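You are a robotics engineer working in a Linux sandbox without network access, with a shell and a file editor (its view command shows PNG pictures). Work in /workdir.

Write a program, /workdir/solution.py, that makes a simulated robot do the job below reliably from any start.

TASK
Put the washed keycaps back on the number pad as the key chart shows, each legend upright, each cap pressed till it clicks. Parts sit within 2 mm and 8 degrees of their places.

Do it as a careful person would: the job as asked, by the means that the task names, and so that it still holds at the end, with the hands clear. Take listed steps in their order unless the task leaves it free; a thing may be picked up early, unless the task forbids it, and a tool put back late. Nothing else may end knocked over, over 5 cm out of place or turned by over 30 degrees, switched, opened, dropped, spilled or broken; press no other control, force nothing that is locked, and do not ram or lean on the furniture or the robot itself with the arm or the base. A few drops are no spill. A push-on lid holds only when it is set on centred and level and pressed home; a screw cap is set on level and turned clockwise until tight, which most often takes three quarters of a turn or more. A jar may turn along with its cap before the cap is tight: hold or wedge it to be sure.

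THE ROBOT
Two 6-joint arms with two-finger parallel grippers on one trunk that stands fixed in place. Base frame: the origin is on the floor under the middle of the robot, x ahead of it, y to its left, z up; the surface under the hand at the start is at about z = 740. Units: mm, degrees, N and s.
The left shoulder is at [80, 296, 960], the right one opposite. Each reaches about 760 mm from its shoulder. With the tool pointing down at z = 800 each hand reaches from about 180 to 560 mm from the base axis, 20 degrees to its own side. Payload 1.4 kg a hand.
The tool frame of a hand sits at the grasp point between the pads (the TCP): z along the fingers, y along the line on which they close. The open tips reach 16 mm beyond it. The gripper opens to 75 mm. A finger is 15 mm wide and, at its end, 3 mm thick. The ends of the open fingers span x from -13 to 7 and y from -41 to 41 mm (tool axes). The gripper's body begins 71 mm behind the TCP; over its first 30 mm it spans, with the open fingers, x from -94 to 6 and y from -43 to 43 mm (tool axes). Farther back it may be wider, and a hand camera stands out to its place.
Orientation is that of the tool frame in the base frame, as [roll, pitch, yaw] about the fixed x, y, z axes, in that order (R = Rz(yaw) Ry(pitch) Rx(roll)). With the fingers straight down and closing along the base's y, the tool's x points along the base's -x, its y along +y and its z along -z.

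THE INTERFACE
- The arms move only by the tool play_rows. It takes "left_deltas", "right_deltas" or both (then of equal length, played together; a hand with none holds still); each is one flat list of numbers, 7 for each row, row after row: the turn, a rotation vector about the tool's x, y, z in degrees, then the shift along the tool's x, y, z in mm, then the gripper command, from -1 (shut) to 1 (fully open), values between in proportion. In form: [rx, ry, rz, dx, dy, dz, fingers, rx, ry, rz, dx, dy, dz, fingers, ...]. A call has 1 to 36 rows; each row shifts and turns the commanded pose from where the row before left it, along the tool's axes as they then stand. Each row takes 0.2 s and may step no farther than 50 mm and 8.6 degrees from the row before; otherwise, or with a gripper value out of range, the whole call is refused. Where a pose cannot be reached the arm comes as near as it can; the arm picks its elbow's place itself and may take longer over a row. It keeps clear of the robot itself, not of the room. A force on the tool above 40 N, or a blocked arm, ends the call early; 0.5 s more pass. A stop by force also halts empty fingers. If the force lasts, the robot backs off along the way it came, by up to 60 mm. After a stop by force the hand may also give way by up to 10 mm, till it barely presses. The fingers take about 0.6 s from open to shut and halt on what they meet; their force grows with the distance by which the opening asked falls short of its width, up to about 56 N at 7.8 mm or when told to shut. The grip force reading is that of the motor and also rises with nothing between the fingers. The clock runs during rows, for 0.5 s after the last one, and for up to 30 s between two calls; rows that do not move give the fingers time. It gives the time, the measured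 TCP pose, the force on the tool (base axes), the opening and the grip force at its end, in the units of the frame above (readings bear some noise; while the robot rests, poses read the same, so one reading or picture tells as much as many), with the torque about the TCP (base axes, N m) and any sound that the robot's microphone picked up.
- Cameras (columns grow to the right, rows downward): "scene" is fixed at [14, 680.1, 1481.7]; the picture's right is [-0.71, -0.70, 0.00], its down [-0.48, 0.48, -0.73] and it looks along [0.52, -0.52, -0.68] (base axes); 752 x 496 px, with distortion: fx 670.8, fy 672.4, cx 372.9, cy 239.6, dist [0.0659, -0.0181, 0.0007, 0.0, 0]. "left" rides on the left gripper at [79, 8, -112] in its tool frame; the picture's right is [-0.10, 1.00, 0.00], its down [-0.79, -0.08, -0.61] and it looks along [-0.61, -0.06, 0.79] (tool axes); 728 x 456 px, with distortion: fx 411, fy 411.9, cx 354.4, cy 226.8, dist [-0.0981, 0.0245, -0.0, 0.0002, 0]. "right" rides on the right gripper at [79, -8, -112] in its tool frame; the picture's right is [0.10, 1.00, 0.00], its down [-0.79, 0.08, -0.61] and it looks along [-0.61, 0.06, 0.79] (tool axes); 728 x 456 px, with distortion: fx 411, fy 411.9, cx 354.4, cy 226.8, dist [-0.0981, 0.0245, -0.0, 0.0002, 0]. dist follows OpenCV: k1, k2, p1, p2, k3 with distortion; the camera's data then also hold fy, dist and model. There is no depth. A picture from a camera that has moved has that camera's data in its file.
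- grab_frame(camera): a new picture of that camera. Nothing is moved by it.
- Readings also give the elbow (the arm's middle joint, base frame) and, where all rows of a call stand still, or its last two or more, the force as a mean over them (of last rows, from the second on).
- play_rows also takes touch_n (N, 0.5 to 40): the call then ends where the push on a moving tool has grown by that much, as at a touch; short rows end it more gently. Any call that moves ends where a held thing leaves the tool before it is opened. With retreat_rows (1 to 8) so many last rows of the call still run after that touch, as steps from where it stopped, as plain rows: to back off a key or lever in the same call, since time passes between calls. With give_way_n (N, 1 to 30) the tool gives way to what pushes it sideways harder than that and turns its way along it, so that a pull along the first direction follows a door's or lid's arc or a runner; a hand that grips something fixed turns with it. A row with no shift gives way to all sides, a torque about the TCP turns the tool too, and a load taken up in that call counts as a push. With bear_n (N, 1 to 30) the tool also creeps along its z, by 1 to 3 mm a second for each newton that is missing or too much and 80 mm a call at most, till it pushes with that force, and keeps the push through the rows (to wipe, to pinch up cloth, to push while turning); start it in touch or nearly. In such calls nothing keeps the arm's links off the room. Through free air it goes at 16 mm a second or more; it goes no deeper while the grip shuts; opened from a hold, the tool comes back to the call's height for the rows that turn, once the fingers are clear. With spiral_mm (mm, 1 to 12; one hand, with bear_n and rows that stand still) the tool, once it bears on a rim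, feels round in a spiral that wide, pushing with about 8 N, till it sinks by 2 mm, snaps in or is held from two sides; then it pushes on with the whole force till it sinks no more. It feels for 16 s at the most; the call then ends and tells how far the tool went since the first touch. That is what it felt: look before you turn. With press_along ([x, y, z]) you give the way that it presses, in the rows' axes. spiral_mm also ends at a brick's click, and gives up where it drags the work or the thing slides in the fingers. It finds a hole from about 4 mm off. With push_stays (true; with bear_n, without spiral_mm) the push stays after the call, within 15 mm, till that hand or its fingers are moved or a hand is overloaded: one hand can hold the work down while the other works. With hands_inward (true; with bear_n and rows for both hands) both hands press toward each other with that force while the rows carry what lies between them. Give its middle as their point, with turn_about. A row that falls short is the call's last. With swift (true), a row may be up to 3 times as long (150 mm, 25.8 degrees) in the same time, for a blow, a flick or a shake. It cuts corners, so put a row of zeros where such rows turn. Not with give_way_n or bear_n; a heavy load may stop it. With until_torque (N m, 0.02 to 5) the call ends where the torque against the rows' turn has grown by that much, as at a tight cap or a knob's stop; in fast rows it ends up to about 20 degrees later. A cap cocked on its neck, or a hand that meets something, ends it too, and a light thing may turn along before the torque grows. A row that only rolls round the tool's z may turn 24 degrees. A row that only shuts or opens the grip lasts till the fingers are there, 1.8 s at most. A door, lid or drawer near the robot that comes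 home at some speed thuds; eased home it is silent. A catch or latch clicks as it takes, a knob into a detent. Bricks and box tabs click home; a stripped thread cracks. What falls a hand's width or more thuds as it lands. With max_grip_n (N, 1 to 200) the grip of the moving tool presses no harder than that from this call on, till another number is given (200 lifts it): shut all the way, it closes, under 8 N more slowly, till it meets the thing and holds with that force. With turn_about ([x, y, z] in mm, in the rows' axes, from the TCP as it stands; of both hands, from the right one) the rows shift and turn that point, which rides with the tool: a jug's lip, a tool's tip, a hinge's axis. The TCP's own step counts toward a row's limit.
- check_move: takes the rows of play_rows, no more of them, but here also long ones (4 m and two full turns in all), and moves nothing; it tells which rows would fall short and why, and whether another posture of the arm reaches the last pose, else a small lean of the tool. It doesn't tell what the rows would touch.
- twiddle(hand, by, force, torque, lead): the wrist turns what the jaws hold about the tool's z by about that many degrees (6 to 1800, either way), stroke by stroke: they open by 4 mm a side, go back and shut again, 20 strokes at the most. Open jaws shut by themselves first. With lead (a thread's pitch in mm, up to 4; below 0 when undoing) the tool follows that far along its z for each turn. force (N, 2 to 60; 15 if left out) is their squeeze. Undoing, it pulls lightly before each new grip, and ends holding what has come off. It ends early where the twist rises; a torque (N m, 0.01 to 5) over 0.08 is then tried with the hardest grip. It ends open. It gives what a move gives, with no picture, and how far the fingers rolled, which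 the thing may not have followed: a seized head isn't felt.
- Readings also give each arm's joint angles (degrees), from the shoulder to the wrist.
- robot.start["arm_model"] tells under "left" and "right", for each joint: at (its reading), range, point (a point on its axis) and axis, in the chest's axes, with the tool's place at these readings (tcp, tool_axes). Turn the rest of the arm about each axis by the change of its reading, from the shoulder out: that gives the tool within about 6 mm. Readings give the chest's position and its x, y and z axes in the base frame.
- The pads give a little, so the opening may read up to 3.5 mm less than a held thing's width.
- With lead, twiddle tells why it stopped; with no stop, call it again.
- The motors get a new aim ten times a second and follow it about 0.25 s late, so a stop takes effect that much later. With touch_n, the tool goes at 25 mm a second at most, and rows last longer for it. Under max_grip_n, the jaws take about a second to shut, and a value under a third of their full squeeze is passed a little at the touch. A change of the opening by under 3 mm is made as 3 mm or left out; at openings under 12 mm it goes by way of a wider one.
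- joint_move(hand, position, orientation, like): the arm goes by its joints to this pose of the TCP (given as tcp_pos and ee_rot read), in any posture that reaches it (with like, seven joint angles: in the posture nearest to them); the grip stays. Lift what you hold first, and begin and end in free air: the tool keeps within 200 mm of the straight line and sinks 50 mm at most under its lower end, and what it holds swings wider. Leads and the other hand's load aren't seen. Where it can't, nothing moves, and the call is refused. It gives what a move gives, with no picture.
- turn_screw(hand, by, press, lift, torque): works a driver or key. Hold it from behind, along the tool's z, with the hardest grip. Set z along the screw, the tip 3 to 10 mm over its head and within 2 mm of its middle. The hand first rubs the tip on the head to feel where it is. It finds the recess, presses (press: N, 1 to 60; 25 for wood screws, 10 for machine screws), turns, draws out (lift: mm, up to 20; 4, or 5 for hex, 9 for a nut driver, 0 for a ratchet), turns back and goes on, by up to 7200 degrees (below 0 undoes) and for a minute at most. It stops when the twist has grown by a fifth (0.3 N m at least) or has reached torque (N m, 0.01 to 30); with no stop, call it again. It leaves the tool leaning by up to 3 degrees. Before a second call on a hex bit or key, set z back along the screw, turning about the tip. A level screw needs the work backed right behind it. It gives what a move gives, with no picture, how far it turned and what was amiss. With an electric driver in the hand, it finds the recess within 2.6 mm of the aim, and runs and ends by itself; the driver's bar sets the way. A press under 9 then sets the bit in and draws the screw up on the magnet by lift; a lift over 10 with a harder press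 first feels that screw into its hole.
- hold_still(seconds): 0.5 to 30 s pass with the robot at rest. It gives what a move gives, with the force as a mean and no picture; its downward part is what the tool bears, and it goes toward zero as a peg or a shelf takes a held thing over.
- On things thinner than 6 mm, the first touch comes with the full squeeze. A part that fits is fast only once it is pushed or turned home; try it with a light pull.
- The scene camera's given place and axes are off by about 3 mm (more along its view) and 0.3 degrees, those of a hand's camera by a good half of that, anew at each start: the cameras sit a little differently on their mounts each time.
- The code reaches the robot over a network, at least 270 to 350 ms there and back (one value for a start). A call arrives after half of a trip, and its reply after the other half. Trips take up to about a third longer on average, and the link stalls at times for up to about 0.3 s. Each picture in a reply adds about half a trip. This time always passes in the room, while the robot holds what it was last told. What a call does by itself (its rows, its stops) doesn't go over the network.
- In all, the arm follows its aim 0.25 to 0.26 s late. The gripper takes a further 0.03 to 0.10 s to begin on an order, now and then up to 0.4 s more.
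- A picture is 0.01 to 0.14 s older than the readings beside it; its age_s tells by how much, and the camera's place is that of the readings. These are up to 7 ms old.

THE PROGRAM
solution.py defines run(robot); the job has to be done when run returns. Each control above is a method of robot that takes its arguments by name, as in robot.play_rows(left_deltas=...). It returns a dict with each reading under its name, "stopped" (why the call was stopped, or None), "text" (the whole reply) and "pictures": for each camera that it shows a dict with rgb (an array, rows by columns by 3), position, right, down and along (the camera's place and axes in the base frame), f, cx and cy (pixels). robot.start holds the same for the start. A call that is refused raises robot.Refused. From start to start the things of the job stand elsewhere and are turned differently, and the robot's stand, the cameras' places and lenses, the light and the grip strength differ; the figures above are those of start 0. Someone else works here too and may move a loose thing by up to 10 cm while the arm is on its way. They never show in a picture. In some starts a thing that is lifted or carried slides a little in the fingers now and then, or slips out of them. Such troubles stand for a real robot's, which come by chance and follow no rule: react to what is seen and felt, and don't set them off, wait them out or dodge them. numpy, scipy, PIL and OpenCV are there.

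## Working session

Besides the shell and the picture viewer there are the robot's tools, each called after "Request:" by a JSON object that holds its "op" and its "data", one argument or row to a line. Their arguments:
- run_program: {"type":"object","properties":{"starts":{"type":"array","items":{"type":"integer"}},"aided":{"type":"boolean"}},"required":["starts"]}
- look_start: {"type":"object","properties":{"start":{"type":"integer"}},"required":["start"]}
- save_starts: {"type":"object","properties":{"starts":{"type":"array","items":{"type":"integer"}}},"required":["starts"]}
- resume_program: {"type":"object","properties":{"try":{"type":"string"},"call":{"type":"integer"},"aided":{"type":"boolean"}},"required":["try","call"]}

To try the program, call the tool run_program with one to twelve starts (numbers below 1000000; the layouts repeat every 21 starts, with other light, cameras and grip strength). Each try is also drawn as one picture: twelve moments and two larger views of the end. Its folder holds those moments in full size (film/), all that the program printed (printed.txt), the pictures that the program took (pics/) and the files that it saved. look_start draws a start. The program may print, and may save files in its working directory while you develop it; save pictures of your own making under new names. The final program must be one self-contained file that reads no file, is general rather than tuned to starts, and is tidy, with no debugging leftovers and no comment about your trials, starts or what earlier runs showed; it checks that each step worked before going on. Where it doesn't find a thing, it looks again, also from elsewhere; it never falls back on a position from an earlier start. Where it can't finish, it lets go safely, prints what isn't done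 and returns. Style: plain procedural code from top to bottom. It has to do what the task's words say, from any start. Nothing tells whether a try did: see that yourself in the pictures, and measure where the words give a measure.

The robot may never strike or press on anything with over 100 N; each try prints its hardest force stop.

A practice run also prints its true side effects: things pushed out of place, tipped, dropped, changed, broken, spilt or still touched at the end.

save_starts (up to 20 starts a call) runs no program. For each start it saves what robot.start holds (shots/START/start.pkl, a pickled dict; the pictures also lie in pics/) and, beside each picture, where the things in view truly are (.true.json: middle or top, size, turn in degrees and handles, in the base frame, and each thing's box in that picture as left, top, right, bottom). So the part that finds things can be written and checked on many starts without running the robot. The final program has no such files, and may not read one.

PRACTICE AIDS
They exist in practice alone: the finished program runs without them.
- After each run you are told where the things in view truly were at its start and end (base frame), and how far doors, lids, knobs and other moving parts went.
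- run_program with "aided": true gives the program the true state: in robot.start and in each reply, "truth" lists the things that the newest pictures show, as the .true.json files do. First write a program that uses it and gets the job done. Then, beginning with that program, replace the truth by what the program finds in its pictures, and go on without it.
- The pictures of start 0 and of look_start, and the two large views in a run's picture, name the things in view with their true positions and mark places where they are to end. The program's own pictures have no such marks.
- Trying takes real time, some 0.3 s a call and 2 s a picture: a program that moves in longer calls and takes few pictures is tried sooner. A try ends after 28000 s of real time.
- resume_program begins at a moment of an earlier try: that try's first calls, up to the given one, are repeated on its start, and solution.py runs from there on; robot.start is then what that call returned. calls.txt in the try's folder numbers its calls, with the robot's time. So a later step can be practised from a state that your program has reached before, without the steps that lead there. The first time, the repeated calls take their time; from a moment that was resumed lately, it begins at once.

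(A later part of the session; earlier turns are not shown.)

Request:
{"op": "run_program", "data": {
  "starts": [4,15,5,6,9,12,14,17,0,10,11,16],
  "aided": true
}}

```text
start 4: the program ran to its end; ended at 1390 s after 626 calls; force stops 0; side effects: none; picture: runs/045_start4/film.png
truly, at the start (base frame, mm): num lock keycap middle [687.0, 328.0, 746.0], turned 31.0 degrees; slash keycap middle [331.0, 266.0, 746.0], turned 158.0 degrees; star keycap middle [535.0, 205.0, 746.0], turned 114.0 degrees; minus keycap middle [372.0, -184.0, 746.0], turned -46.0 degrees; digit seven keycap middle [465.0, 153.0, 746.0], turned 126.0 degrees; digit eight keycap middle [421.0, 127.0, 746.0], turned 97.0 degrees; digit nine keycap middle [474.0, -54.0, 746.0], turned 41.0 degrees; plus keycap middle [318.0, -90.0, 746.0], turned 114.0 degrees; digit four keycap middle [310.0, 80.0, 746.0], turned 149.0 degrees; digit five keycap middle [475.0, -123.0, 746.0], turned 11.0 degrees; digit six keycap middle [515.0, 156.0, 746.0], turned 76.0 degrees; digit one keycap middle [346.0, 381.0, 746.0], turned -160.0 degrees; digit two keycap middle [478.0, -198.0, 746.0], turned 163.0 degrees; digit three keycap middle [523.0, -83.0, 746.0], turned -64.0 degrees; enter keycap middle [668.0, 255.0, 746.0], turned -56.0 degrees; digit zero keycap middle [575.0, -126.0, 746.0], turned 132.0 degrees
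truly, at the end (base frame, mm): num lock keycap middle [563.0, 75.0, 770.0], turned -89.0 degrees; slash keycap middle [563.0, 56.0, 770.0], turned 90.0 degrees; star keycap middle [563.0, 37.0, 770.0], turned -88.0 degrees; minus keycap middle [563.0, 18.0, 770.0], turned -90.0 degrees; digit seven keycap middle [544.0, 76.0, 770.0], turned -91.0 degrees; digit eight keycap middle [544.0, 57.0, 770.0], turned -92.0 degrees; digit nine keycap middle [544.0, 37.0, 770.0], turned -89.0 degrees; plus keycap middle [534.0, 18.0, 770.0], turned -91.0 degrees; digit four keycap middle [525.0, 76.0, 770.0], turned -88.0 degrees; digit five keycap middle [525.0, 57.0, 770.0], turned -91.0 degrees; digit six keycap middle [525.0, 38.0, 770.0], turned -89.0 degrees; digit one keycap middle [506.0, 76.0, 770.0], turned -90.0 degrees; digit two keycap middle [506.0, 57.0, 770.0], turned -92.0 degrees; digit three keycap middle [506.0, 38.0, 770.0], turned -92.0 degrees; enter keycap middle [496.0, 19.0, 770.0], turned -91.0 degrees; digit zero keycap middle [487.0, 66.0, 770.0], turned 91.0 degrees
END 17 [] {} set() set()

start 15: the program ran to its end; ended at 1746 s after 728 calls; force stops 0; side effects: none; picture: runs/045_start15/film.png
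truly, at the start (base frame, mm): num lock keycap middle [300.0, 334.0, 746.0], turned -111.0 degrees; slash keycap middle [783.0, 333.0, 746.0], turned 94.0 degrees; star keycap middle [550.0, 269.0, 746.0], turned 32.0 degrees; minus keycap middle [467.0, -102.0, 746.0], turned 19.0 degrees; digit seven keycap middle [464.0, 270.0, 746.0], turned 61.0 degrees; digit eight keycap middle [678.0, 372.0, 746.0], turned -9.0 degrees; digit nine keycap middle [463.0, -44.0, 746.0], turned -16.0 degrees; plus keycap middle [300.0, 27.0, 746.0], turned 12.0 degrees; digit four keycap middle [378.0, 255.0, 746.0], turned -68.0 degrees; digit five keycap middle [367.0, 91.0, 746.0], turned 26.0 degrees; digit six keycap middle [359.0, 305.0, 746.0], turned 163.0 degrees; digit one keycap middle [423.0, -35.0, 746.0], turned 58.0 degrees; digit two keycap middle [337.0, 154.0, 746.0], turned -27.0 degrees; digit three keycap middle [520.0, -42.0, 746.0], turned 122.0 degrees; enter keycap middle [512.0, 462.0, 746.0], turned 159.0 degrees; digit zero keycap middle [586.0, -36.0, 746.0], turned -71.0 degrees
truly, at the end (base frame, mm): num lock keycap middle [562.0, 126.0, 770.0], turned -92.0 degrees; slash keycap middle [562.0, 107.0, 770.0], turned 88.0 degrees; star keycap middle [562.0, 88.0, 770.0], turned -90.0 degrees; minus keycap middle [562.0, 69.0, 770.0], turned -89.0 degrees; digit seven keycap middle [543.0, 126.0, 770.0], turned -90.0 degrees; digit eight keycap middle [543.0, 107.0, 770.0], turned -92.0 degrees; digit nine keycap middle [543.0, 88.0, 770.0], turned -92.0 degrees; plus keycap middle [534.0, 69.0, 770.0], turned -90.0 degrees; digit four keycap middle [524.0, 126.0, 770.0], turned -91.0 degrees; digit five keycap middle [524.0, 107.0, 770.0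], turned -90.0 degrees; digit six keycap middle [524.0, 88.0, 770.0], turned -87.0 degrees; digit one keycap middle [505.0, 126.0, 770.0], turned -90.0 degrees; digit two keycap middle [505.0, 107.0, 770.0], turned -92.0 degrees; digit three keycap middle [505.0, 88.0, 770.0], turned -89.0 degrees; enter keycap middle [495.0, 69.0, 770.0], turned -90.0 degrees; digit zero keycap middle [486.0, 117.0, 770.0], turned -90.0 degrees
END 17 [] {'/': 11} set() set()

start 5: the program ran to its end; ended at 1546 s after 670 calls; force stops 0; side effects: none; picture: runs/045_start5/film.png
truly, at the start (base frame, mm): num lock keycap middle [584.0, 174.0, 746.0], turned 19.0 degrees; slash keycap middle [514.0, 139.0, 746.0], turned 59.0 degrees; star keycap middle [312.0, 193.0, 746.0], turned 50.0 degrees; minus keycap middle [422.0, 153.0, 746.0], turned 9.0 degrees; digit seven keycap middle [492.0, -179.0, 746.0], turned -24.0 degrees; digit eight keycap middle [456.0, -49.0, 746.0], turned -100.0 degrees; digit nine keycap middle [291.0, 90.0, 746.0], turned -49.0 degrees; plus keycap middle [519.0, -232.0, 746.0], turned -72.0 degrees; digit four keycap middle [409.0, 30.0, 746.0], turned 26.0 degrees; digit five keycap middle [600.0, -146.0, 746.0], turned -112.0 degrees; digit six keycap middle [604.0, 329.0, 746.0], turned -138.0 degrees; digit one keycap middle [343.0, 18.0, 746.0], turned 139.0 degrees; digit two keycap middle [548.0, 236.0, 746.0], turned 85.0 degrees; digit three keycap middle [417.0, -73.0, 746.0], turned 93.0 degrees; enter keycap middle [574.0, 412.0, 746.0], turned -123.0 degrees; digit zero keycap middle [608.0, -61.0, 746.0], turned 61.0 degrees
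truly, at the end (base frame, mm): num lock keycap middle [562.0, 74.0, 770.0], turned -91.0 degrees; slash keycap middle [563.0, 55.0, 770.0], turned 91.0 degrees; star keycap middle [563.0, 36.0, 770.0], turned -90.0 degrees; minus keycap middle [563.0, 17.0, 770.0], turned -89.0 degrees; digit seven keycap middle [543.0, 73.0, 770.0], turned -87.0 degrees; digit eight keycap middle [544.0, 54.0, 770.0], turned -89.0 degrees; digit nine keycap middle [544.0, 35.0, 770.0], turned -88.0 degrees; plus keycap middle [535.0, 16.0, 770.0], turned -90.0 degrees; digit four keycap middle [524.0, 73.0, 770.0], turned -87.0 degrees; digit five keycap middle [525.0, 54.0, 770.0], turned -90.0 degrees; digit six keycap middle [525.0, 35.0, 770.0], turned -89.0 degrees; digit one keycap middle [505.0, 73.0, 770.0], turned -86.0 degrees; digit two keycap middle [506.0, 54.0, 770.0], turned -86.0 degrees; digit three keycap middle [506.0, 35.0, 770.0], turned -89.0 degrees; enter keycap middle [497.0, 15.0, 770.0], turned -91.0 degrees; digit zero keycap middle [486.0, 63.0, 770.0], turned -88.0 degrees
END 17 [] {'+': 3} set() set()

start 6: the program ran to its end; ended at 1490 s after 659 calls; force stops 0; side effects: none; picture: runs/045_start6/film.png
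truly, at the start (base frame, mm): num lock keycap middle [541.0, 316.0, 746.0], turned 179.0 degrees; slash keycap middle [593.0, 336.0, 746.0], turned -170.0 degrees; star keycap middle [351.0, 299.0, 746.0], turned -167.0 degrees; minus keycap middle [404.0, 18.0, 746.0], turned 98.0 degrees; digit seven keycap middle [590.0, -125.0, 746.0], turned 124.0 degrees; digit eight keycap middle [474.0, 73.0, 746.0], turned -91.0 degrees; digit nine keycap middle [369.0, 244.0, 746.0], turned 56.0 degrees; plus keycap middle [491.0, -147.0, 746.0], turned 133.0 degrees; digit four keycap middle [401.0, 100.0, 746.0], turned 151.0 degrees; digit five keycap middle [502.0, -45.0, 746.0], turned -121.0 degrees; digit six keycap middle [625.0, 62.0, 746.0], turned -61.0 degrees; digit one keycap middle [611.0, -14.0, 746.0], turned -50.0 degrees; digit two keycap middle [420.0, 316.0, 746.0], turned 18.0 degrees; digit three keycap middle [421.0, 204.0, 746.0], turned 99.0 degrees; enter keycap middle [500.0, 492.0, 746.0], turned 50.0 degrees; digit zero keycap middle [552.0, 27.0, 746.0], turned -13.0 degrees
truly, at the end (base frame, mm): num lock keycap middle [561.0, 178.0, 770.0], turned -88.0 degrees; slash keycap middle [561.0, 159.0, 770.0], turned 92.0 degrees; star keycap middle [561.0, 140.0, 770.0], turned -92.0 degrees; minus keycap middle [561.0, 120.0, 770.0], turned -91.0 degrees; digit seven keycap middle [542.0, 178.0, 770.0], turned -89.0 degrees; digit eight keycap middle [542.0, 159.0, 770.0], turned -89.0 degrees; digit nine keycap middle [542.0, 140.0, 770.0], turned -90.0 degrees; plus keycap middle [532.0, 120.0, 770.0], turned -90.0 degrees; digit four keycap middle [523.0, 178.0, 771.0], turned -88.0 degrees; digit five keycap middle [523.0, 159.0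, 770.0], turned -91.0 degrees; digit six keycap middle [523.0, 140.0, 770.0], turned -90.0 degrees; digit one keycap middle [504.0, 178.0, 770.0], turned -89.0 degrees; digit two keycap middle [504.0, 159.0, 770.0], turned -90.0 degrees; digit three keycap middle [504.0, 140.0, 770.0], turned -89.0 degrees; enter keycap middle [494.0, 121.0, 770.0], turned -90.0 degrees; digit zero keycap middle [485.0, 168.0, 770.0], turned -90.0 degrees
END 17 [] {} {'4'} set()

start 9: the program ran to its end; ended at 1606 s after 733 calls; force stops 0; side effects: none; picture: runs/045_start9/film.png
truly, at the start (base frame, mm): num lock keycap middle [625.0, 209.0, 746.0], turned 10.0 degrees; slash keycap middle [434.0, 89.0, 746.0], turned 135.0 degrees; star keycap middle [569.0, 323.0, 746.0], turned 134.0 degrees; minus keycap middle [632.0, 4.0, 746.0], turned -92.0 degrees; digit seven keycap middle [492.0, -156.0, 746.0], turned -143.0 degrees; digit eight keycap middle [435.0, 215.0, 746.0], turned -166.0 degrees; digit nine keycap middle [607.0, -158.0, 746.0], turned -97.0 degrees; plus keycap middle [338.0, -201.0, 746.0], turned -72.0 degrees; digit four keycap middle [352.0, 71.0, 746.0], turned 77.0 degrees; digit five keycap middle [628.0, -247.0, 746.0], turned -10.0 degrees; digit six keycap middle [585.0, 368.0, 746.0], turned -168.0 degrees; digit one keycap middle [349.0, -20.0, 746.0], turned 1.0 degrees; digit two keycap middle [561.0, 160.0, 746.0], turned -41.0 degrees; digit three keycap middle [494.0, 188.0, 746.0], turned 39.0 degrees; enter keycap middle [499.0, -61.0, 746.0], turned -122.0 degrees; digit zero keycap middle [581.0, -224.0, 746.0], turned -134.0 degrees
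truly, at the end (base frame, mm): num lock keycap middle [562.0, 76.0, 770.0], turned -91.0 degrees; slash keycap middle [562.0, 57.0, 770.0], turned 86.0 degrees; star keycap middle [562.0, 38.0, 770.0], turned -89.0 degrees; minus keycap middle [562.0, 19.0, 770.0], turned -94.0 degrees; digit seven keycap middle [543.0, 76.0, 770.0], turned -91.0 degrees; digit eight keycap middle [543.0, 57.0, 770.0], turned -93.0 degrees; digit nine keycap middle [543.0, 38.0, 770.0], turned -91.0 degrees; plus keycap middle [533.0, 19.0, 770.0], turned -91.0 degrees; digit four keycap middle [524.0, 76.0, 770.0], turned -88.0 degrees; digit five keycap middle [524.0, 57.0, 770.0], turned -89.0 degrees; digit six keycap middle [524.0, 38.0, 770.0], turned -91.0 degrees; digit one keycap middle [505.0, 76.0, 770.0], turned -91.0 degrees; digit two keycap middle [505.0, 57.0, 770.0], turned -91.0 degrees; digit three keycap middle [505.0, 38.0, 770.0], turned -91.0 degrees; enter keycap middle [495.0, 19.0, 770.0], turned -91.0 degrees; digit zero keycap middle [486.0, 67.0, 770.0], turned -90.0 degrees
END 17 [] {'6': 3} set() set()

start 12: the program ran to its end; ended at 1359 s after 587 calls; force stops 0; side effects: none; picture: runs/045_start12/film.png
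truly, at the start (base frame, mm): num lock keycap middle [633.0, 298.0, 746.0], turned -180.0 degrees; slash keycap middle [576.0, 231.0, 746.0], turned 129.0 degrees; star keycap middle [462.0, 389.0, 746.0], turned 137.0 degrees; minus keycap middle [501.0, -48.0, 746.0], turned 26.0 degrees; digit seven keycap middle [651.0, -200.0, 746.0], turned 46.0 degrees; digit eight keycap middle [468.0, 293.0, 746.0], turned -123.0 degrees; digit nine keycap middle [535.0, -191.0, 746.0], turned -10.0 degrees; plus keycap middle [637.0, -251.0, 746.0], turned 103.0 degrees; digit four keycap middle [521.0, 215.0, 746.0], turned -29.0 degrees; digit five keycap middle [354.0, -56.0, 746.0], turned -112.0 degrees; digit six keycap middle [339.0, 56.0, 746.0], turned -39.0 degrees; digit one keycap middle [642.0, 24.0, 746.0], turned -7.0 degrees; digit two keycap middle [374.0, 214.0, 746.0], turned 130.0 degrees; digit three keycap middle [394.0, -254.0, 746.0], turned 168.0 degrees; enter keycap middle [415.0, 175.0, 746.0], turned 13.0 degrees; digit zero keycap middle [424.0, 101.0, 746.0], turned -37.0 degrees
truly, at the end (base frame, mm): num lock keycap middle [562.0, 76.0, 770.0], turned -91.0 degrees; slash keycap middle [562.0, 57.0, 770.0], turned 91.0 degrees; star keycap middle [562.0, 38.0, 770.0], turned -92.0 degrees; minus keycap middle [562.0, 19.0, 770.0], turned -90.0 degrees; digit seven keycap middle [543.0, 76.0, 770.0], turned -91.0 degrees; digit eight keycap middle [543.0, 57.0, 770.0], turned -91.0 degrees; digit nine keycap middle [543.0, 38.0, 770.0], turned -92.0 degrees; plus keycap middle [534.0, 19.0, 770.0], turned -89.0 degrees; digit four keycap middle [524.0, 76.0, 770.0], turned -90.0 degrees; digit five keycap middle [524.0, 57.0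, 770.0], turned -92.0 degrees; digit six keycap middle [524.0, 38.0, 770.0], turned -92.0 degrees; digit one keycap middle [505.0, 76.0, 770.0], turned -90.0 degrees; digit two keycap middle [505.0, 57.0, 770.0], turned -90.0 degrees; digit three keycap middle [505.0, 38.0, 770.0], turned -91.0 degrees; enter keycap middle [496.0, 19.0, 770.0], turned -91.0 degrees; digit zero keycap middle [486.0, 66.0, 770.0], turned -89.0 degrees
truly, parts that move: plus switch stem slides from 0 (shut) to 3 (open) mm: -0 at the start, -0 to -0 on the way, -0 at the end; enter switch stem slides from 0 (shut) to 3 (open) mm: -0 at the start, -0 to -0 on the way, -0 at the end; decimal point switch stem slides from 0 (shut) to 3 (open) mm: -0 at the start, -0 to -0 on the way, -0 at the end; digit zero switch stem slides from 0 (shut) to 3 (open) mm: -0 at the start, -0 to -0 on the way, -0 at the end; digit seven switch stem slides from 0 (shut) to 3 (open) mm: -0 at the start, -0 to -0 on the way, -0 at the end; digit one switch stem slides from 0 (shut) to 3 (open) mm: -0 at the start, -0 to -0 on the way, -0 at the end; digit two switch stem slides from 0 (shut) to 3 (open) mm: -0 at the start, -0 to -0 on the way, -0 at the end
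END 17 [] {'*': 3} set() set()

start 14: the program ran to its end; ended at 1382 s after 609 calls; force stops 0; side effects: none; picture: runs/045_start14/film.png
truly, at the start (base frame, mm): num lock keycap middle [507.0, 236.0, 746.0], turned 80.0 degrees; slash keycap middle [650.0, 358.0, 746.0], turned 82.0 degrees; star keycap middle [381.0, 191.0, 746.0], turned 101.0 degrees; minus keycap middle [481.0, -131.0, 746.0], turned -155.0 degrees; digit seven keycap middle [620.0, 140.0, 746.0], turned 172.0 degrees; digit eight keycap middle [334.0, 277.0, 746.0], turned -40.0 degrees; digit nine keycap middle [458.0, 239.0, 746.0], turned -103.0 degrees; plus keycap middle [568.0, 4.0, 746.0], turned 65.0 degrees; digit four keycap middle [327.0, 121.0, 746.0], turned 64.0 degrees; digit five keycap middle [428.0, 149.0, 746.0], turned -66.0 degrees; digit six keycap middle [517.0, 444.0, 746.0], turned 75.0 degrees; digit one keycap middle [722.0, 426.0, 746.0], turned -17.0 degrees; digit two keycap middle [632.0, 90.0, 746.0], turned 139.0 degrees; digit three keycap middle [364.0, 236.0, 746.0], turned -17.0 degrees; enter keycap middle [517.0, 318.0, 746.0], turned 65.0 degrees; digit zero keycap middle [466.0, 54.0, 746.0], turned 132.0 degrees
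truly, at the end (base frame, mm): num lock keycap middle [562.0, 175.0, 770.0], turned -92.0 degrees; slash keycap middle [562.0, 156.0, 770.0], turned 90.0 degrees; star keycap middle [561.0, 137.0, 770.0], turned -91.0 degrees; minus keycap middle [561.0, 118.0, 770.0], turned -90.0 degrees; digit seven keycap middle [543.0, 175.0, 770.0], turned -92.0 degrees; digit eight keycap middle [543.0, 156.0, 770.0], turned -89.0 degrees; digit nine keycap middle [542.0, 137.0, 770.0], turned -90.0 degrees; plus keycap middle [533.0, 118.0, 770.0], turned -91.0 degrees; digit four keycap middle [524.0, 176.0, 770.0], turned -88.0 degrees; digit five keycap middle [524.0, 157.0, 770.0], turned -90.0 degrees; digit six keycap middle [523.0, 138.0, 770.0], turned -91.0 degrees; digit one keycap middle [505.0, 176.0, 770.0], turned -91.0 degrees; digit two keycap middle [504.0, 157.0, 770.0], turned -93.0 degrees; digit three keycap middle [504.0, 138.0, 770.0], turned -89.0 degrees; enter keycap middle [495.0, 119.0, 770.0], turned -91.0 degrees; digit zero keycap middle [485.0, 166.0, 770.0], turned 89.0 degrees
truly, parts that move: plus switch stem slides from 0 (shut) to 3 (open) mm: -0 at the start, -0 to -0 on the way, -0 at the end; enter switch stem slides from 0 (shut) to 3 (open) mm: -0 at the start, -0 to 3.2 on the way, -0 at the end; minus switch stem slides from 0 (shut) to 3 (open) mm: -0 at the start, -0 to 3.2 on the way, -0 at the end; digit zero switch stem slides from 0 (shut) to 3 (open) mm: -0 at the start, -0 to -0 on the way, -0 at the end; decimal point switch stem slides from 0 (shut) to 3 (open) mm: -0 at the start, -0 to -0 on the way, -0 at the end; digit one switch stem slides from 0 (shut) to 3 (open) mm: -0 at the start, -0 to -0 on the way, -0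 at the end; digit four switch stem slides from 0 (shut) to 3 (open) mm: -0 at the start, -0 to -0 on the way, -0 at the end; digit seven switch stem slides from 0 (shut) to 3 (open) mm: -0 at the start, -0 to -0 on the way, -0 at the end
END 17 [] {} set() set()

start 17: the program ran to its end; ended at 1566 s after 691 calls; force stops 0; side effects: none; picture: runs/045_start17/film.png
truly, at the start (base frame, mm): num lock keycap middle [523.0, 144.0, 746.0], turned -7.0 degrees; slash keycap middle [276.0, 277.0, 746.0], turned 104.0 degrees; star keycap middle [580.0, 272.0, 746.0], turned 21.0 degrees; minus keycap middle [589.0, 195.0, 746.0], turned 77.0 degrees; digit seven keycap middle [511.0, -24.0, 746.0], turned 18.0 degrees; digit eight keycap middle [398.0, -8.0, 746.0], turned 153.0 degrees; digit nine keycap middle [607.0, -53.0, 746.0], turned 39.0 degrees; plus keycap middle [535.0, -249.0, 746.0], turned 89.0 degrees; digit four keycap middle [486.0, 359.0, 746.0], turned 108.0 degrees; digit five keycap middle [380.0, 42.0, 746.0], turned 103.0 degrees; digit six keycap middle [722.0, 267.0, 746.0], turned 171.0 degrees; digit one keycap middle [378.0, 270.0, 746.0], turned 52.0 degrees; digit two keycap middle [522.0, 186.0, 746.0], turned 15.0 degrees; digit three keycap middle [333.0, 44.0, 746.0], turned 153.0 degrees; enter keycap middle [477.0, -107.0, 746.0], turned -23.0 degrees; digit zero keycap middle [558.0, -295.0, 746.0], turned -87.0 degrees
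truly, at the end (base frame, mm): num lock keycap middle [563.0, 75.0, 770.0], turned -93.0 degrees; slash keycap middle [563.0, 56.0, 770.0], turned 89.0 degrees; star keycap middle [563.0, 37.0, 770.0], turned -92.0 degrees; minus keycap middle [563.0, 18.0, 770.0], turned -90.0 degrees; digit seven keycap middle [544.0, 75.0, 770.0], turned -92.0 degrees; digit eight keycap middle [544.0, 56.0, 770.0], turned -89.0 degrees; digit nine keycap middle [544.0, 37.0, 770.0], turned -91.0 degrees; plus keycap middle [534.0, 18.0, 770.0], turned -90.0 degrees; digit four keycap middle [525.0, 75.0, 770.0], turned -91.0 degrees; digit five keycap middle [525.0, 56.0, 770.0], turned -92.0 degrees; digit six keycap middle [525.0, 37.0, 770.0], turned -90.0 degrees; digit one keycap middle [506.0, 75.0, 770.0], turned -92.0 degrees; digit two keycap middle [506.0, 56.0, 770.0], turned -92.0 degrees; digit three keycap middle [506.0, 37.0, 770.0], turned -89.0 degrees; enter keycap middle [496.0, 18.0, 770.0], turned -91.0 degrees; digit zero keycap middle [487.0, 66.0, 770.0], turned -90.0 degrees
END 17 [] {'6': 5} set() set()

start 0: the program ran to its end; ended at 1084 s after 496 calls; force stops 0; side effects: none; picture: runs/045_start0/film.png
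truly, at the start (base frame, mm): num lock keycap middle [635.0, 254.0, 746.0], turned 15.0 degrees; slash keycap middle [377.0, 325.0, 746.0], turned 52.0 degrees; star keycap middle [479.0, 14.0, 746.0], turned -69.0 degrees; minus keycap middle [410.0, 136.0, 746.0], turned -19.0 degrees; digit seven keycap middle [592.0, -151.0, 746.0], turned 129.0 degrees; digit eight keycap middle [533.0, 415.0, 746.0], turned -42.0 degrees; digit nine keycap middle [354.0, 164.0, 746.0], turned 82.0 degrees; plus keycap middle [273.0, 6.0, 746.0], turned 119.0 degrees; digit four keycap middle [642.0, 459.0, 746.0], turned 68.0 degrees; digit five keycap middle [565.0, -191.0, 746.0], turned -156.0 degrees; digit six keycap middle [453.0, 396.0, 746.0], turned -145.0 degrees; digit one keycap middle [352.0, 258.0, 746.0], turned -70.0 degrees; digit two keycap middle [518.0, 38.0, 746.0], turned -160.0 degrees; digit three keycap middle [542.0, 310.0, 746.0], turned -102.0 degrees; enter keycap middle [513.0, 242.0, 746.0], turned -4.0 degrees; digit zero keycap middle [399.0, 227.0, 746.0], turned -49.0 degrees
truly, at the end (base frame, mm): num lock keycap middle [562.0, 175.0, 770.0], turned -91.0 degrees; slash keycap middle [562.0, 156.0, 770.0], turned 91.0 degrees; star keycap middle [562.0, 137.0, 770.0], turned -92.0 degrees; minus keycap middle [562.0, 118.0, 770.0], turned -94.0 degrees; digit seven keycap middle [543.0, 175.0, 770.0], turned -89.0 degrees; digit eight keycap middle [543.0, 156.0, 770.0], turned -86.0 degrees; digit nine keycap middle [543.0, 137.0, 770.0], turned -91.0 degrees; plus keycap middle [533.0, 118.0, 770.0], turned -90.0 degrees; digit four keycap middle [524.0, 175.0, 770.0], turned -91.0 degrees; digit five keycap middle [524.0,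 156.0, 770.0], turned -91.0 degrees; digit six keycap middle [524.0, 137.0, 770.0], turned -91.0 degrees; digit one keycap middle [505.0, 175.0, 770.0], turned -90.0 degrees; digit two keycap middle [505.0, 156.0, 770.0], turned -92.0 degrees; digit three keycap middle [505.0, 137.0, 770.0], turned -91.0 degrees; enter keycap middle [495.0, 118.0, 770.0], turned -89.0 degrees; digit zero keycap middle [486.0, 166.0, 770.0], turned -90.0 degrees
END 17 [] {'4': 3} set() set()

start 10: the program ran to its end; ended at 1436 s after 631 calls; force stops 0; side effects: none; picture: runs/045_start10/film.png
truly, at the start (base frame, mm): num lock keycap middle [578.0, 143.0, 746.0], turned 99.0 degrees; slash keycap middle [372.0, 14.0, 746.0], turned 79.0 degrees; star keycap middle [489.0, 326.0, 746.0], turned 57.0 degrees; minus keycap middle [427.0, -74.0, 746.0], turned -89.0 degrees; digit seven keycap middle [389.0, -46.0, 746.0], turned 3.0 degrees; digit eight keycap middle [537.0, 334.0, 746.0], turned 37.0 degrees; digit nine keycap middle [340.0, 196.0, 746.0], turned -98.0 degrees; plus keycap middle [530.0, -57.0, 746.0], turned 51.0 degrees; digit four keycap middle [653.0, 254.0, 746.0], turned 159.0 degrees; digit five keycap middle [526.0, -250.0, 746.0], turned -177.0 degrees; digit six keycap middle [449.0, 167.0, 746.0], turned -23.0 degrees; digit one keycap middle [553.0, 246.0, 746.0], turned -177.0 degrees; digit two keycap middle [319.0, 46.0, 746.0], turned 102.0 degrees; digit three keycap middle [544.0, -168.0, 746.0], turned 80.0 degrees; enter keycap middle [497.0, -124.0, 746.0], turned -56.0 degrees; digit zero keycap middle [382.0, 65.0, 746.0], turned -61.0 degrees
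truly, at the end (base frame, mm): num lock keycap middle [562.0, 76.0, 770.0], turned -91.0 degrees; slash keycap middle [562.0, 57.0, 770.0], turned 89.0 degrees; star keycap middle [562.0, 38.0, 770.0], turned -92.0 degrees; minus keycap middle [562.0, 19.0, 770.0], turned -92.0 degrees; digit seven keycap middle [543.0, 76.0, 770.0], turned -90.0 degrees; digit eight keycap middle [543.0, 57.0, 770.0], turned -92.0 degrees; digit nine keycap middle [543.0, 38.0, 770.0], turned -91.0 degrees; plus keycap middle [533.0, 19.0, 770.0], turned -90.0 degrees; digit four keycap middle [524.0, 76.0, 770.0], turned -91.0 degrees; digit five keycap middle [524.0, 57.0, 770.0], turned -89.0 degrees; digit six keycap middle [524.0, 38.0, 770.0], turned -90.0 degrees; digit one keycap middle [505.0, 76.0, 770.0], turned -89.0 degrees; digit two keycap middle [505.0, 57.0, 770.0], turned -93.0 degrees; digit three keycap middle [505.0, 38.0, 770.0], turned -89.0 degrees; enter keycap middle [495.0, 19.0, 770.0], turned -89.0 degrees; digit zero keycap middle [486.0, 67.0, 770.0], turned -90.0 degrees
END 17 [] {'7': 3} set() set()

start 11: the program ran to its end; ended at 1438 s after 629 calls; force stops 0; side effects: none; picture: runs/045_start11/film.png
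truly, at the start (base frame, mm): num lock keycap middle [523.0, 175.0, 746.0], turned -88.0 degrees; slash keycap middle [396.0, -51.0, 746.0], turned -100.0 degrees; star keycap middle [455.0, 338.0, 746.0], turned 170.0 degrees; minus keycap middle [378.0, 25.0, 746.0], turned -120.0 degrees; digit seven keycap middle [477.0, -113.0, 746.0], turned 91.0 degrees; digit eight keycap middle [508.0, -71.0, 746.0], turned 97.0 degrees; digit nine keycap middle [354.0, 242.0, 746.0], turned 20.0 degrees; plus keycap middle [559.0, -221.0, 746.0], turned 100.0 degrees; digit four keycap middle [419.0, 62.0, 746.0], turned -82.0 degrees; digit five keycap middle [449.0, -210.0, 746.0], turned -143.0 degrees; digit six keycap middle [595.0, 215.0, 746.0], turned 126.0 degrees; digit one keycap middle [443.0, 155.0, 746.0], turned 137.0 degrees; digit two keycap middle [701.0, 334.0, 746.0], turned -83.0 degrees; digit three keycap middle [612.0, 130.0, 746.0], turned 26.0 degrees; enter keycap middle [583.0, 384.0, 746.0], turned -60.0 degrees; digit zero keycap middle [499.0, -166.0, 746.0], turned -141.0 degrees
truly, at the end (base frame, mm): num lock keycap middle [561.0, 75.0, 770.0], turned -90.0 degrees; slash keycap middle [562.0, 56.0, 770.0], turned -90.0 degrees; star keycap middle [562.0, 37.0, 770.0], turned -87.0 degrees; minus keycap middle [562.0, 18.0, 770.0], turned -90.0 degrees; digit seven keycap middle [542.0, 74.0, 770.0], turned -87.0 degrees; digit eight keycap middle [543.0, 55.0, 770.0], turned -87.0 degrees; digit nine keycap middle [543.0, 36.0, 770.0], turned -90.0 degrees; plus keycap middle [533.0, 17.0, 770.0], turned -89.0 degrees; digit four keycap middle [523.0, 74.0, 770.0], turned -90.0 degrees; digit five keycap middle [523.0, 55.0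, 770.0], turned -85.0 degrees; digit six keycap middle [524.0, 36.0, 770.0], turned -92.0 degrees; digit one keycap middle [504.0, 74.0, 770.0], turned -91.0 degrees; digit two keycap middle [504.0, 55.0, 770.0], turned -91.0 degrees; digit three keycap middle [505.0, 36.0, 770.0], turned -89.0 degrees; enter keycap middle [495.0, 17.0, 770.0], turned -89.0 degrees; digit zero keycap middle [485.0, 64.0, 770.0], turned -89.0 degrees
END 17 [] {} set() set()

start 16: the program ran to its end; ended at 1266 s after 559 calls; force stops 0; side effects: none; picture: runs/045_start16/film.png
truly, at the start (base frame, mm): num lock keycap middle [502.0, -71.0, 746.0], turned 91.0 degrees; slash keycap middle [362.0, 180.0, 746.0], turned 129.0 degrees; star keycap middle [429.0, -62.0, 746.0], turned 57.0 degrees; minus keycap middle [541.0, -44.0, 746.0], turned 50.0 degrees; digit seven keycap middle [380.0, -209.0, 746.0], turned 153.0 degrees; digit eight keycap middle [344.0, 265.0, 746.0], turned 103.0 degrees; digit nine keycap middle [611.0, 172.0, 746.0], turned 19.0 degrees; plus keycap middle [428.0, 6.0, 746.0], turned 165.0 degrees; digit four keycap middle [536.0, 227.0, 746.0], turned -98.0 degrees; digit five keycap middle [547.0, 147.0, 746.0], turned -45.0 degrees; digit six keycap middle [480.0, 197.0, 746.0], turned 151.0 degrees; digit one keycap middle [381.0, 83.0, 746.0], turned 98.0 degrees; digit two keycap middle [455.0, -201.0, 746.0], turned -110.0 degrees; digit three keycap middle [357.0, -73.0, 746.0], turned -70.0 degrees; enter keycap middle [541.0, 299.0, 746.0], turned -34.0 degrees; digit zero keycap middle [548.0, -130.0, 746.0], turned -150.0 degrees
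truly, at the end (base frame, mm): num lock keycap middle [562.0, 76.0, 770.0], turned -90.0 degrees; slash keycap middle [562.0, 57.0, 770.0], turned 88.0 degrees; star keycap middle [562.0, 38.0, 770.0], turned -89.0 degrees; minus keycap middle [562.0, 19.0, 770.0], turned -90.0 degrees; digit seven keycap middle [543.0, 76.0, 770.0], turned -90.0 degrees; digit eight keycap middle [543.0, 57.0, 770.0], turned -92.0 degrees; digit nine keycap middle [543.0, 38.0, 770.0], turned -92.0 degrees; plus keycap middle [533.0, 19.0, 770.0], turned -90.0 degrees; digit four keycap middle [524.0, 76.0, 770.0], turned -94.0 degrees; digit five keycap middle [524.0, 57.0, 770.0], turned -90.0 degrees; digit six keycap middle [524.0, 38.0, 770.0], turned -86.0 degrees; digit one keycap middle [505.0, 76.0, 770.0], turned -91.0 degrees; digit two keycap middle [505.0, 57.0, 770.0], turned -88.0 degrees; digit three keycap middle [505.0, 38.0, 770.0], turned -89.0 degrees; enter keycap middle [495.0, 19.0, 770.0], turned -91.0 degrees; digit zero keycap middle [486.0, 67.0, 770.0], turned -90.0 degrees
truly, parts that move: plus switch stem slides from 0 (shut) to 3 (open) mm: -0 at the start, -0 to -0 on the way, -0 at the end; minus switch stem slides from 0 (shut) to 3 (open) mm: -0 at the start, -0 to -0 on the way, -0 at the end; enter switch stem slides from 0 (shut) to 3 (open) mm: -0 at the start, -0 to -0 on the way, -0 at the end; decimal point switch stem slides from 0 (shut) to 3 (open) mm: -0 at the start, -0 to -0 on the way, -0 at the end; digit zero switch stem slides from 0 (shut) to 3 (open) mm: -0 at the start, -0 to -0 on the way, -0 at the end; digit one switch stem slides from 0 (shut) to 3 (open) mm: -0 at the start, -0 to -0 on the way, -0 at the end; star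 switch stem slides from 0 (shut) to 3 (open) mm: -0 at the start, -0 to 3.2 on the way, -0 at the end; digit nine switch stem slides from 0 (shut) to 3 (open) mm: -0 at the start, -0 to -0 on the way, -0 at the end
END 17 [] {'1': 3} set() set()
```

```bash
cd /workdir; n=$(grep -n "^CAP 4" runs/045_start6/out.txt | head -1 | cut -d: -f1); m=$(grep -n "SEATED 4" runs/045_start6/out.txt | tail -1 | cut -d: -f1); sed -n "${n},${m}p" runs/045_start6/out.txt | grep -v "reach\|went\|miss\|  pad " | tail -42 | cut -c1-260; cat dev/x5.py
```

```text
      held (0.8828885, array([-0.25,  0.  ])) w 14.5
   #400 t 924 l  8 rows p [520.7, 179.9, 802.9] aim-q [ 0.08 -0.04 -0.19  0.33 -0.06  0.02] F [1.9, -0.5, -0.1] w 14.5 7.4 
   #401 t 925 l  4 rows p [520.8, 179.3, 802.9] aim-q [-0.03 -0.03  0.04  0.02 -0.17  0.07] F [2.6, -0.8, -0.2] w 14.5 7.7 
      held (0.87734085, array([-0.5,  0. ])) w 14.5
  off seat [ 0.19  0.03 -0.08  0.34 -0.29 15.46] F [2.6, -0.8, -0.2] [([525.0, 177.0, 785.0], -95.0, 2, [778.0, 792.0])]
   #403 t 929 l 11 rows p [522.3, 178.0, 794.0] aim-q [-0.07  3.24  0.   -1.52  0.11  0.03] F [-6.0, 0.7, 9.0] w 13.9 23.5 
      held (0.7508047, array([-0.5,  0. ])) w 13.9
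  off seat [ 0.09 -0.03 -0.2   2.21 -1.75  7.67] F [-6.0, 0.7, 9.0] [([528.0, 176.0, 778.0], -92.0, 12, [770.0, 786.0])]
  NOT SEATED
   #405 t 932 l  3 rows p [522.8, 177.7, 795.2] aim-q [-0.01  0.11  0.08 -0.08  0.02 -0.08] F [0.6, -0.6, 2.5] w 13.9 22.9 
   #406 t 934 l  8 rows p [524.5, 177.1, 820.1] aim-q [-0.05  0.08 -0.07  0.58 -0.09  0.04] F [0.4, -1.0, 0.0] w 14.3 7.8 
   #407 t 937 l  8 rows p [519.5, 180.1, 803.2] aim-q [ 0.08 -0.08  0.06 -0.18  0.06  0.08] F [-2.9, 1.2, 0.0] w 14.3 7.9 
   #408 t 939 l  4 rows p [519.6, 179.6, 803.3] aim-q [ 0.01  0.01 -0.   -0.13  0.02  0.02] F [-2.8, 0.2, -1.2] w 14.3 7.8 
      held (0.7452896, array([-0.75,  0.25])) w 14.3
  off seat [ 0.28  0.31 -0.12 -1.12 -0.15 15.66] F [-2.8, 0.2, -1.2] [([524.0, 178.0, 786.0], -92.0, 12, [778.0, 794.0])]
   #410 t 943 l 11 rows p [517.9, 180.0, 786.4] aim-q [-0.01  2.37 -0.07 -1.97 -0.02  0.01] F [-8.1, 1.9, 7.0] w 13.6 24.0 
      held (0.7691051, array([-0.75,  0.25])) w 13.6
  off seat [ 0.63  1.41 -0.53 -2.28  0.16 -0.45] F [-8.1, 1.9, 7.0] [([523.0, 178.0, 770.0], -92.0, 11, [762.0, 777.0])]
   #412 t 945 l  5 rows p [515.5, 181.1, 782.1] aim-q [ 0.04  5.65  2.83  5.15 -0.13 -0.09] F [0.4, -0.8, 17.0] w 13.6 24.3 
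   #413 t 947 l  5 rows p [512.9, 181.9, 780.1] aim-q [-0.02  7.71  4.37  6.25 -0.25 -0.23] F [-4.3, -0.3, 24.5] w 13.6 23.2 
   #414 t 949 l  5 rows p [508.7, 183.2, 773.5] aim-q [-0.01  9.49  5.24  8.88 -0.34 -0.21] F [0.5, -1.2, 29.0] w 13.6 24.0 
   #415 t 951 l  5 rows p [517.4, 180.9, 784.3] aim-q [ 0.05  1.01  0.45  0.69  0.11 -0.12] F [0.8, -0.4, 4.2] w 13.6 24.2 
   #416 t 953 l  1 rows p [517.1, 181.1, 783.2] aim-q [ 0.09  1.01  0.1   1.16  0.2  -0.07] F [3.2, -1.1, 1.8] w 16.7 0.1 
   #417 t 955 l  8 rows p [518.0, 180.9, 813.5] aim-q [ 0.03 -0.01  0.06  0.23  0.06 -0.03] F [3.2, -0.2, 0.3] w 16.7 0.0 
checkpoint 417 wall 1256 cpu 79 {'joint_move': array([ 9.  , 10.27]), 'play_rows': array([277.  , 893.42]), 'grab_frame': array([131.  , 255.67])}
   #418 t 959 l 14 rows p [502.1, 158.6, 824.6] aim-q [ 0.02  0.3  -0.9   0.23 -0.25 -0.15] F [-1.0, 0.2, -0.1] w 74.8 0.0 
   #420 t 963 l 13 rows p [521.8, 178.0, 812.9] aim-q [-0.04 -0.39  0.45 -0.52 -0.04 -0.02] F [5.1, -2.0, -0.4] w 29.0 0.0 
   #422 t 967 l  8 rows p [521.7, 179.6, 799.3] aim-q [-0.12 -0.16  0.03 -0.36 -0.39  0.01] F [0.6, 0.7, -1.5] w 0.0 16.6 
   #423 t 969 l  4 rows p [521.9, 179.6, 799.3] aim-q [ 0.03  0.05 -0.12 -0.25 -0.01  0.04] F [0.8, -0.2, 0.0] w 0.0 16.2 
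   #424 t 970 l  4 rows p [525.2, 178.5, 800.2] aim-q [ 0.09 -0.01  0.01  0.43  0.24  0.02] F [-0.6, 0.0, 0.2] w 0.0 15.5 
   #425 t 972 l  4 rows p [524.8, 178.4, 800.1] aim-q [-0.04 -0.02  0.05  0.3  -0.04  0.04] F [0.0, 0.8, 0.2] w 0.0 16.1 
   #426 t 974 l  4 rows p [524.4, 178.2, 800.0] aim-q [-0.03 -0.01  0.02  0.25  0.02 -0.04] F [-1.2, 0.0, -0.3] w 0.0 15.9 
   #428 t 976 l  4 rows p [524.0, 178.2, 800.0] aim-q [-0.04 -0.01  0.05  0.18 -0.08 -0.05] F [-0.6, 0.5, -0.3] w 0.0 15.6 
   #429 t 979 l 11 rows p [526.9, 177.9, 788.3] aim-q [ 0.04  1.81 -0.   -0.03 -0.04  0.06] F [-0.6, 1.0, 3.5] w 0.0 16.1 
   #430 t 981 l  5 rows p [525.1, 177.8, 785.3] aim-q [-0.09  5.83  3.07  4.82 -0.55 -0.01] F [-1.5, 1.3, 16.9] w 0.0 15.9 
   #431 t 983 l  5 rows p [522.9, 178.7, 783.3] aim-q [-0.01  7.87  4.41  6.2  -0.82 -0.06] F [-3.3, 1.0, 23.1] w 0.0 16.0 
   #432 t 985 l  5 rows p [521.7, 179.1, 775.3] aim-q [-0.08  9.5   5.14  9.89 -1.25  0.03] F [-1.8, -0.3, 27.9] w 0.0 16.1 
  PRESSED 4 False
   #433 t 987 l  5 rows p [531.8, 176.7, 786.9] aim-q [ 0.02  0.93  0.63  0.82 -0.13 -0.18] F [0.4, -1.4, 2.5] w 0.0 16.0 
   #434 t 989 l  8 rows p [533.5, 176.4, 816.9] aim-q [ 0.05 -0.06 -0.    0.56  0.1   0.05] F [3.1, 0.2, -0.3] w 0.0 15.9 
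   #436 t 994 l 13 rows p [502.0, 158.5, 825.1] aim-q [ 0.16  0.21 -0.6   0.06  0.02 -0.06] F [3.0, -0.4, 0.0] w 74.8 0.0 
  SEATED 4 True clicked False (0.9255226, array([0.5 , 0.25])) [([523.0, 178.0, 771.0], -91.0, 0, [765.0, 778.0])]
import re,glob,numpy as np,collections
D=collections.defaultdict(list)
for f in glob.glob('runs/03[35]_start*/out.txt'):
    for l in open(f):
        m=re.match(r'\s+SEATED (\S+) True clicked \w+ \(([\d.]+), array\(\[(.*?)\]\)\) \[\(\[.*?\], (-?[\d.]+)',l)
        if m: D[m[1],round(float(m[4])/90)*90].append([float(m[2])]+[float(x) for x in m[3].split(',')])
for k in sorted(D): print(k,len(D[k]),np.mean(D[k],0).round(2),np.std(D[k],0).round(2))
```

```bash
cd /workdir; n=$(grep -n "^CAP 4" runs/045_start6/out.txt | head -1 | cut -d: -f1); sed -n "${n},+42p" runs/045_start6/out.txt | grep -v "reach\|went\|miss\|  pad " | cut -c1-230; sed -i "s#runs/03\[35\]_start#runs/045_start#" dev/x5.py; python dev/x5.py; grep -h "clicked at" runs/045_*/out.txt runs/035_*/out.txt | sort | uniq -c; grep -c "NOT SEATED" runs/045_*/out.txt; grep -h "DROPPED\|PRESSED\|PINCH" runs/045_*/out.txt | cut -c1-150
```

```text
CAP 4 time 886 [([401.0, 100.0, 746.0], 151.0, 0, [740.0, 752.0])]
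  hover 4 left 180 28 cost 1.5 [398.58  98.11] yaw 60 0 None
   #387 t 893 l 26 rows p [399.8, 107.4, 795.6] aim-q [ 0.11 -0.32  0.11 -0.03 -0.27 -0.12] F [2.2, -1.0, -0.7] w 36.1 0.1 
   #389 t 896 l  8 rows p [403.7, 104.9, 768.5] aim-q [-0.14  0.19 -0.02  0.7  -0.15 -0.4 ] F [1.1, -1.0, 0.4] w 36.1 0.1 
   #390 t 899 l  9 rows p [401.4, 106.3, 768.5] aim-q [-0.04  0.35 -0.09  0.26 -0.08 -0.09] F [-2.0, 1.1, 0.7] w 36.1 0.0 
   #391 t 902 l  9 rows p [403.2, 106.5, 768.3] aim-q [ 0.13  0.4  -0.    0.5   0.    0.02] F [0.5, 0.9, 0.7] w 36.1 0.1 
   #392 t 904 l  9 rows p [398.5, 107.9, 765.0] aim-q [ 0.02  0.02 -0.13 -0.03 -0.03  0.32] F [-1.2, 0.7, 0.4] w 36.1 0.0 
   #393 t 907 l  9 rows p [399.6, 107.2, 766.4] aim-q [-0.02  0.07 -0.07 -0.01 -0.03 -0.09] F [-0.4, -0.1, -0.2] w 36.1 0.1 
  at cap [-1.8  -1.37 -0.36] twist 1.0 lift -0.1
   #395 t 910 l  1 rows p [399.4, 107.0, 766.4] aim-q [-0.06  0.07 -0.07 -0.04 -0.04 -0.03] F [-0.3, -0.3, 0.9] w 14.1 26.3 
  GRIP h 8.6 felt 8.6 26.3
      moved? [-1.25  0.  ] 0.84046733 None tip [1.8  0.   8.64] felt 8.6
      REFIT 0.70 33 turn [-0.6  -1.09 -0.03] tip [2.91 0.   8.4 ] excess 0.5 [0.25 0.  ] 0.8550594
   #397 t 913 l  8 rows p [398.5, 107.1, 786.3] aim-q [-0.04 -0.3   0.    0.05  0.    0.09] F [4.7, -1.3, -1.9] w 14.5 7.8 
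   #398 t 920 l 30 rows p [516.9, 178.9, 811.3] aim-q [-0.05 -0.28 -0.06 -0.27  0.02  0.16] F [-1.5, 0.2, 0.0] w 14.5 7.7 
      held (0.8828885, array([-0.25,  0.  ])) w 14.5
   #400 t 924 l  8 rows p [520.7, 179.9, 802.9] aim-q [ 0.08 -0.04 -0.19  0.33 -0.06  0.02] F [1.9, -0.5, -0.1] w 14.5 7.4 
   #401 t 925 l  4 rows p [520.8, 179.3, 802.9] aim-q [-0.03 -0.03  0.04  0.02 -0.17  0.07] F [2.6, -0.8, -0.2] w 14.5 7.7 
      held (0.87734085, array([-0.5,  0. ])) w 14.5
  off seat [ 0.19  0.03 -0.08  0.34 -0.29 15.46] F [2.6, -0.8, -0.2] [([525.0, 177.0, 785.0], -95.0, 2, [778.0, 792.0])]
   #403 t 929 l 11 rows p [522.3, 178.0, 794.0] aim-q [-0.07  3.24  0.   -1.52  0.11  0.03] F [-6.0, 0.7, 9.0] w 13.9 23.5 
      held (0.7508047, array([-0.5,  0. ])) w 13.9
  off seat [ 0.09 -0.03 -0.2   2.21 -1.75  7.67] F [-6.0, 0.7, 9.0] [([528.0, 176.0, 778.0], -92.0, 12, [770.0, 786.0])]
('*', -90) 12 [ 0.97 -0.17 -0.02] [0.01 0.12 0.07]
('+', -90) 12 [ 0.96 -0.1   0.1 ] [0.01 0.12 0.12]
('-', -90) 12 [ 0.96 -0.17  0.21] [0.02 0.12 0.14]
('/', -90) 1 [ 0.97 -0.25  0.25] [0. 0. 0.]
('/', 90) 11 [ 0.98 -0.16  0.  ] [0.01 0.12 0.  ]
('0', -90) 10 [ 0.94 -0.05  0.08] [0.02 0.1  0.11]
('0', 90) 2 [ 0.94 -0.12 -0.12] [0.   0.12 0.12]
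('1', -90) 12 [ 0.93 -0.04  0.1 ] [0.01 0.09 0.12]
('2', -90) 12 [0.95 0.   0.  ] [0.01 0.   0.  ]
('3', -90) 12 [0.95 0.   0.17] [0.01 0.   0.12]
('4', -90) 12 [0.92 0.08 0.19] [0.01 0.16 0.11]
('5', -90) 12 [ 0.94 -0.06  0.23] [0.01 0.11 0.07]
('6', -90) 12 [0.87 0.   0.12] [0.02 0.   0.12]
('7', -90) 12 [ 0.95 -0.06  0.25] [0.01 0.11 0.  ]
('8', -90) 12 [ 0.91 -0.04  0.15] [0.02 0.09 0.12]
('9', -90) 12 [ 0.88 -0.21  0.02] [0.02 0.09 0.07]
('Enter', -90) 12 [0.93 0.   0.12] [0.02 0.   0.12]
('Num', -90) 12 [ 0.91 -0.15  0.1 ] [0.03 0.12 0.12]
    384   clicked at 14
     23   clicked at 20
runs/045_start0/out.txt:0
runs/045_start10/out.txt:0
runs/045_start11/out.txt:0
runs/045_start12/out.txt:0
runs/045_start14/out.txt:0
runs/045_start15/out.txt:1
runs/045_start16/out.txt:0
runs/045_start17/out.txt:5
runs/045_start4/out.txt:2
runs/045_start5/out.txt:0
runs/045_start6/out.txt:1
runs/045_start9/out.txt:3
   DROPPED 7 [([450.0, 3.0, 746.0], -104.0, 0, [740.0, 752.0])]
  PINCH left 285 20 38 [535.79  56.99 777.61] [([450.0, 3.0, 746.0], -104.0, 0, [740.0, 752.0])]
   DROPPED None []
  PRESSED 4 False
```

```bash
cd /workdir; cat dev/r3.py | head -30; grep -h -B2 "NOT SEATED" runs/045_*/out.txt runs/035_*/out.txt | grep "off seat" | cut -c1-170; grep -oh "heard[^']*" runs/045_*/out.txt | sed 's/[0-9.]\+/N/g' | sort | uniq -c; python dev/m1.py 2>&1 | tail -3; head -20 dev/m1.py
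```

```text
def run(robot):
    restore_at(robot, "033_start13", 676)
    h = "left"
    S.fresh[h] = 40
    send(h, [15.4]); send(h, [15.4] * 2)
    for z in (3, 3, 25):
        rise(h, z); snapshot(h); print(true_of_key("9"))
    import builtins; builtins.print(open("out.txt").read())
  off seat [-0.21 -0.55 -0.02  3.45 -0.97  1.06] F [-6.9, 1.7, 5.2] [([566.0, 127.0, 771.0], -92.0, 1, [765.0, 777.0])]
  off seat [-0.64  0.42  0.16  1.04 -0.65  1.33] F [-11.6, 4.7, 4.7] [([564.0, 77.0, 771.0], -94.0, 3, [764.0, 778.0])]
  off seat [-0.66 -0.07 -0.09  2.81 -0.73  1.33] F [-4.4, 1.8, 5.1] [([566.0, 76.0, 771.0], -94.0, 3, [764.0, 778.0])]
  off seat [-0.79 -0.14  0.04  2.5  -0.76  1.36] F [-3.8, 1.0, 5.5] [([566.0, 76.0, 771.0], -93.0, 3, [764.0, 778.0])]
  off seat [-0.95 -0.31  0.04  1.49 -0.51  1.42] F [-12.6, 5.4, 4.3] [([565.0, 77.0, 771.0], -93.0, 3, [764.0, 778.0])]
  off seat [-0.97 -0.69 -0.01  3.09 -0.62  1.28] F [-12.6, 4.9, 4.9] [([566.0, 77.0, 771.0], -93.0, 2, [764.0, 778.0])]
  off seat [ 0.31 -0.81  0.2   2.26 -0.89  0.71] F [-7.0, 3.5, 4.4] [([564.0, 40.0, 771.0], -87.0, 1, [764.0, 777.0])]
  off seat [ 0.19 -1.36  0.06  3.3  -0.93  0.75] F [-7.0, 3.4, 4.3] [([565.0, 40.0, 771.0], -87.0, 1, [764.0, 777.0])]
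  off seat [ 0.09 -0.03 -0.2   2.21 -1.75  7.67] F [-6.0, 0.7, 9.0] [([528.0, 176.0, 778.0], -92.0, 12, [770.0, 786.0])]
  off seat [ 0.52  0.12  0.05  1.71 -1.09  0.87] F [-7.5, 4.8, 5.0] [([563.0, 20.0, 771.0], -94.0, 1, [765.0, 777.0])]
  off seat [-0.01  0.17  0.08  2.73 -0.77  0.62] F [-6.7, 3.9, 3.4] [([565.0, 77.0, 771.0], -91.0, 2, [764.0, 777.0])]
  off seat [-0.02  0.11  0.06  2.54 -0.86  0.57] F [-5.1, 2.3, 4.8] [([565.0, 77.0, 771.0], -91.0, 4, [764.0, 778.0])]
  off seat [0.32 0.55 0.12 1.19 2.3  0.35] F [-5.9, -5.2, 4.0] [([496.0, 22.0, 771.0], -91.0, 0, [765.0, 777.0])]
  off seat [-0.29  0.75  0.05  2.83 -1.19  1.54] F [-12.2, 6.4, 4.6] [([565.0, 38.0, 771.0], -91.0, 0, [765.0, 777.0])]
  off seat [-1.29 -1.11 -0.12  2.38  1.71  8.76] F [-11.9, -9.9, 5.5] [([526.0, 59.0, 779.0], -87.0, 4, [772.0, 786.0])]
  off seat [-1.04 -0.35 -0.28  2.73 -1.09  7.43] F [-8.5, 1.2, 12.3] [([489.0, 168.0, 778.0], 90.0, 13, [769.0, 786.0])]
      1 heard: N
    203 heard: snap
    cols=int(sys.argv[1]);sc=float(sys.argv[2]);box=[int(v) for v in sys.argv[3].split(',')];ims=[]
             ~~~~~~~~^^^
IndexError: list index out of range
import sys; sys.path.insert(0,'dev')
from off import *
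# m1.py cols scale box run:call[r] ...
cols=int(sys.argv[1]);sc=float(sys.argv[2]);box=[int(v) for v in sys.argv[3].split(',')];ims=[]
for spec in sys.argv[4:]:
    raw=spec.endswith('r');run,call=spec.rstrip('r').split(':');log=load_run(run)
    d=min(log,key=lambda d:abs(d['call']-int(call)-.9))
    p=dict(developed(d['pic']))
    if raw:p.pop('marks',None)
    im=marks(p,sc,box,0.7);cv2.putText(im,spec[4:]+' c%d'%d['call'],(3,14),0,.5,(0,255,0));ims.append(im)
while len(ims)%cols:ims.append(ims[0]*0)
cv2.imwrite('dev/v.png',vcat([hcat(ims[i:i+cols]) for i in range(0,len(ims),cols)]))
```

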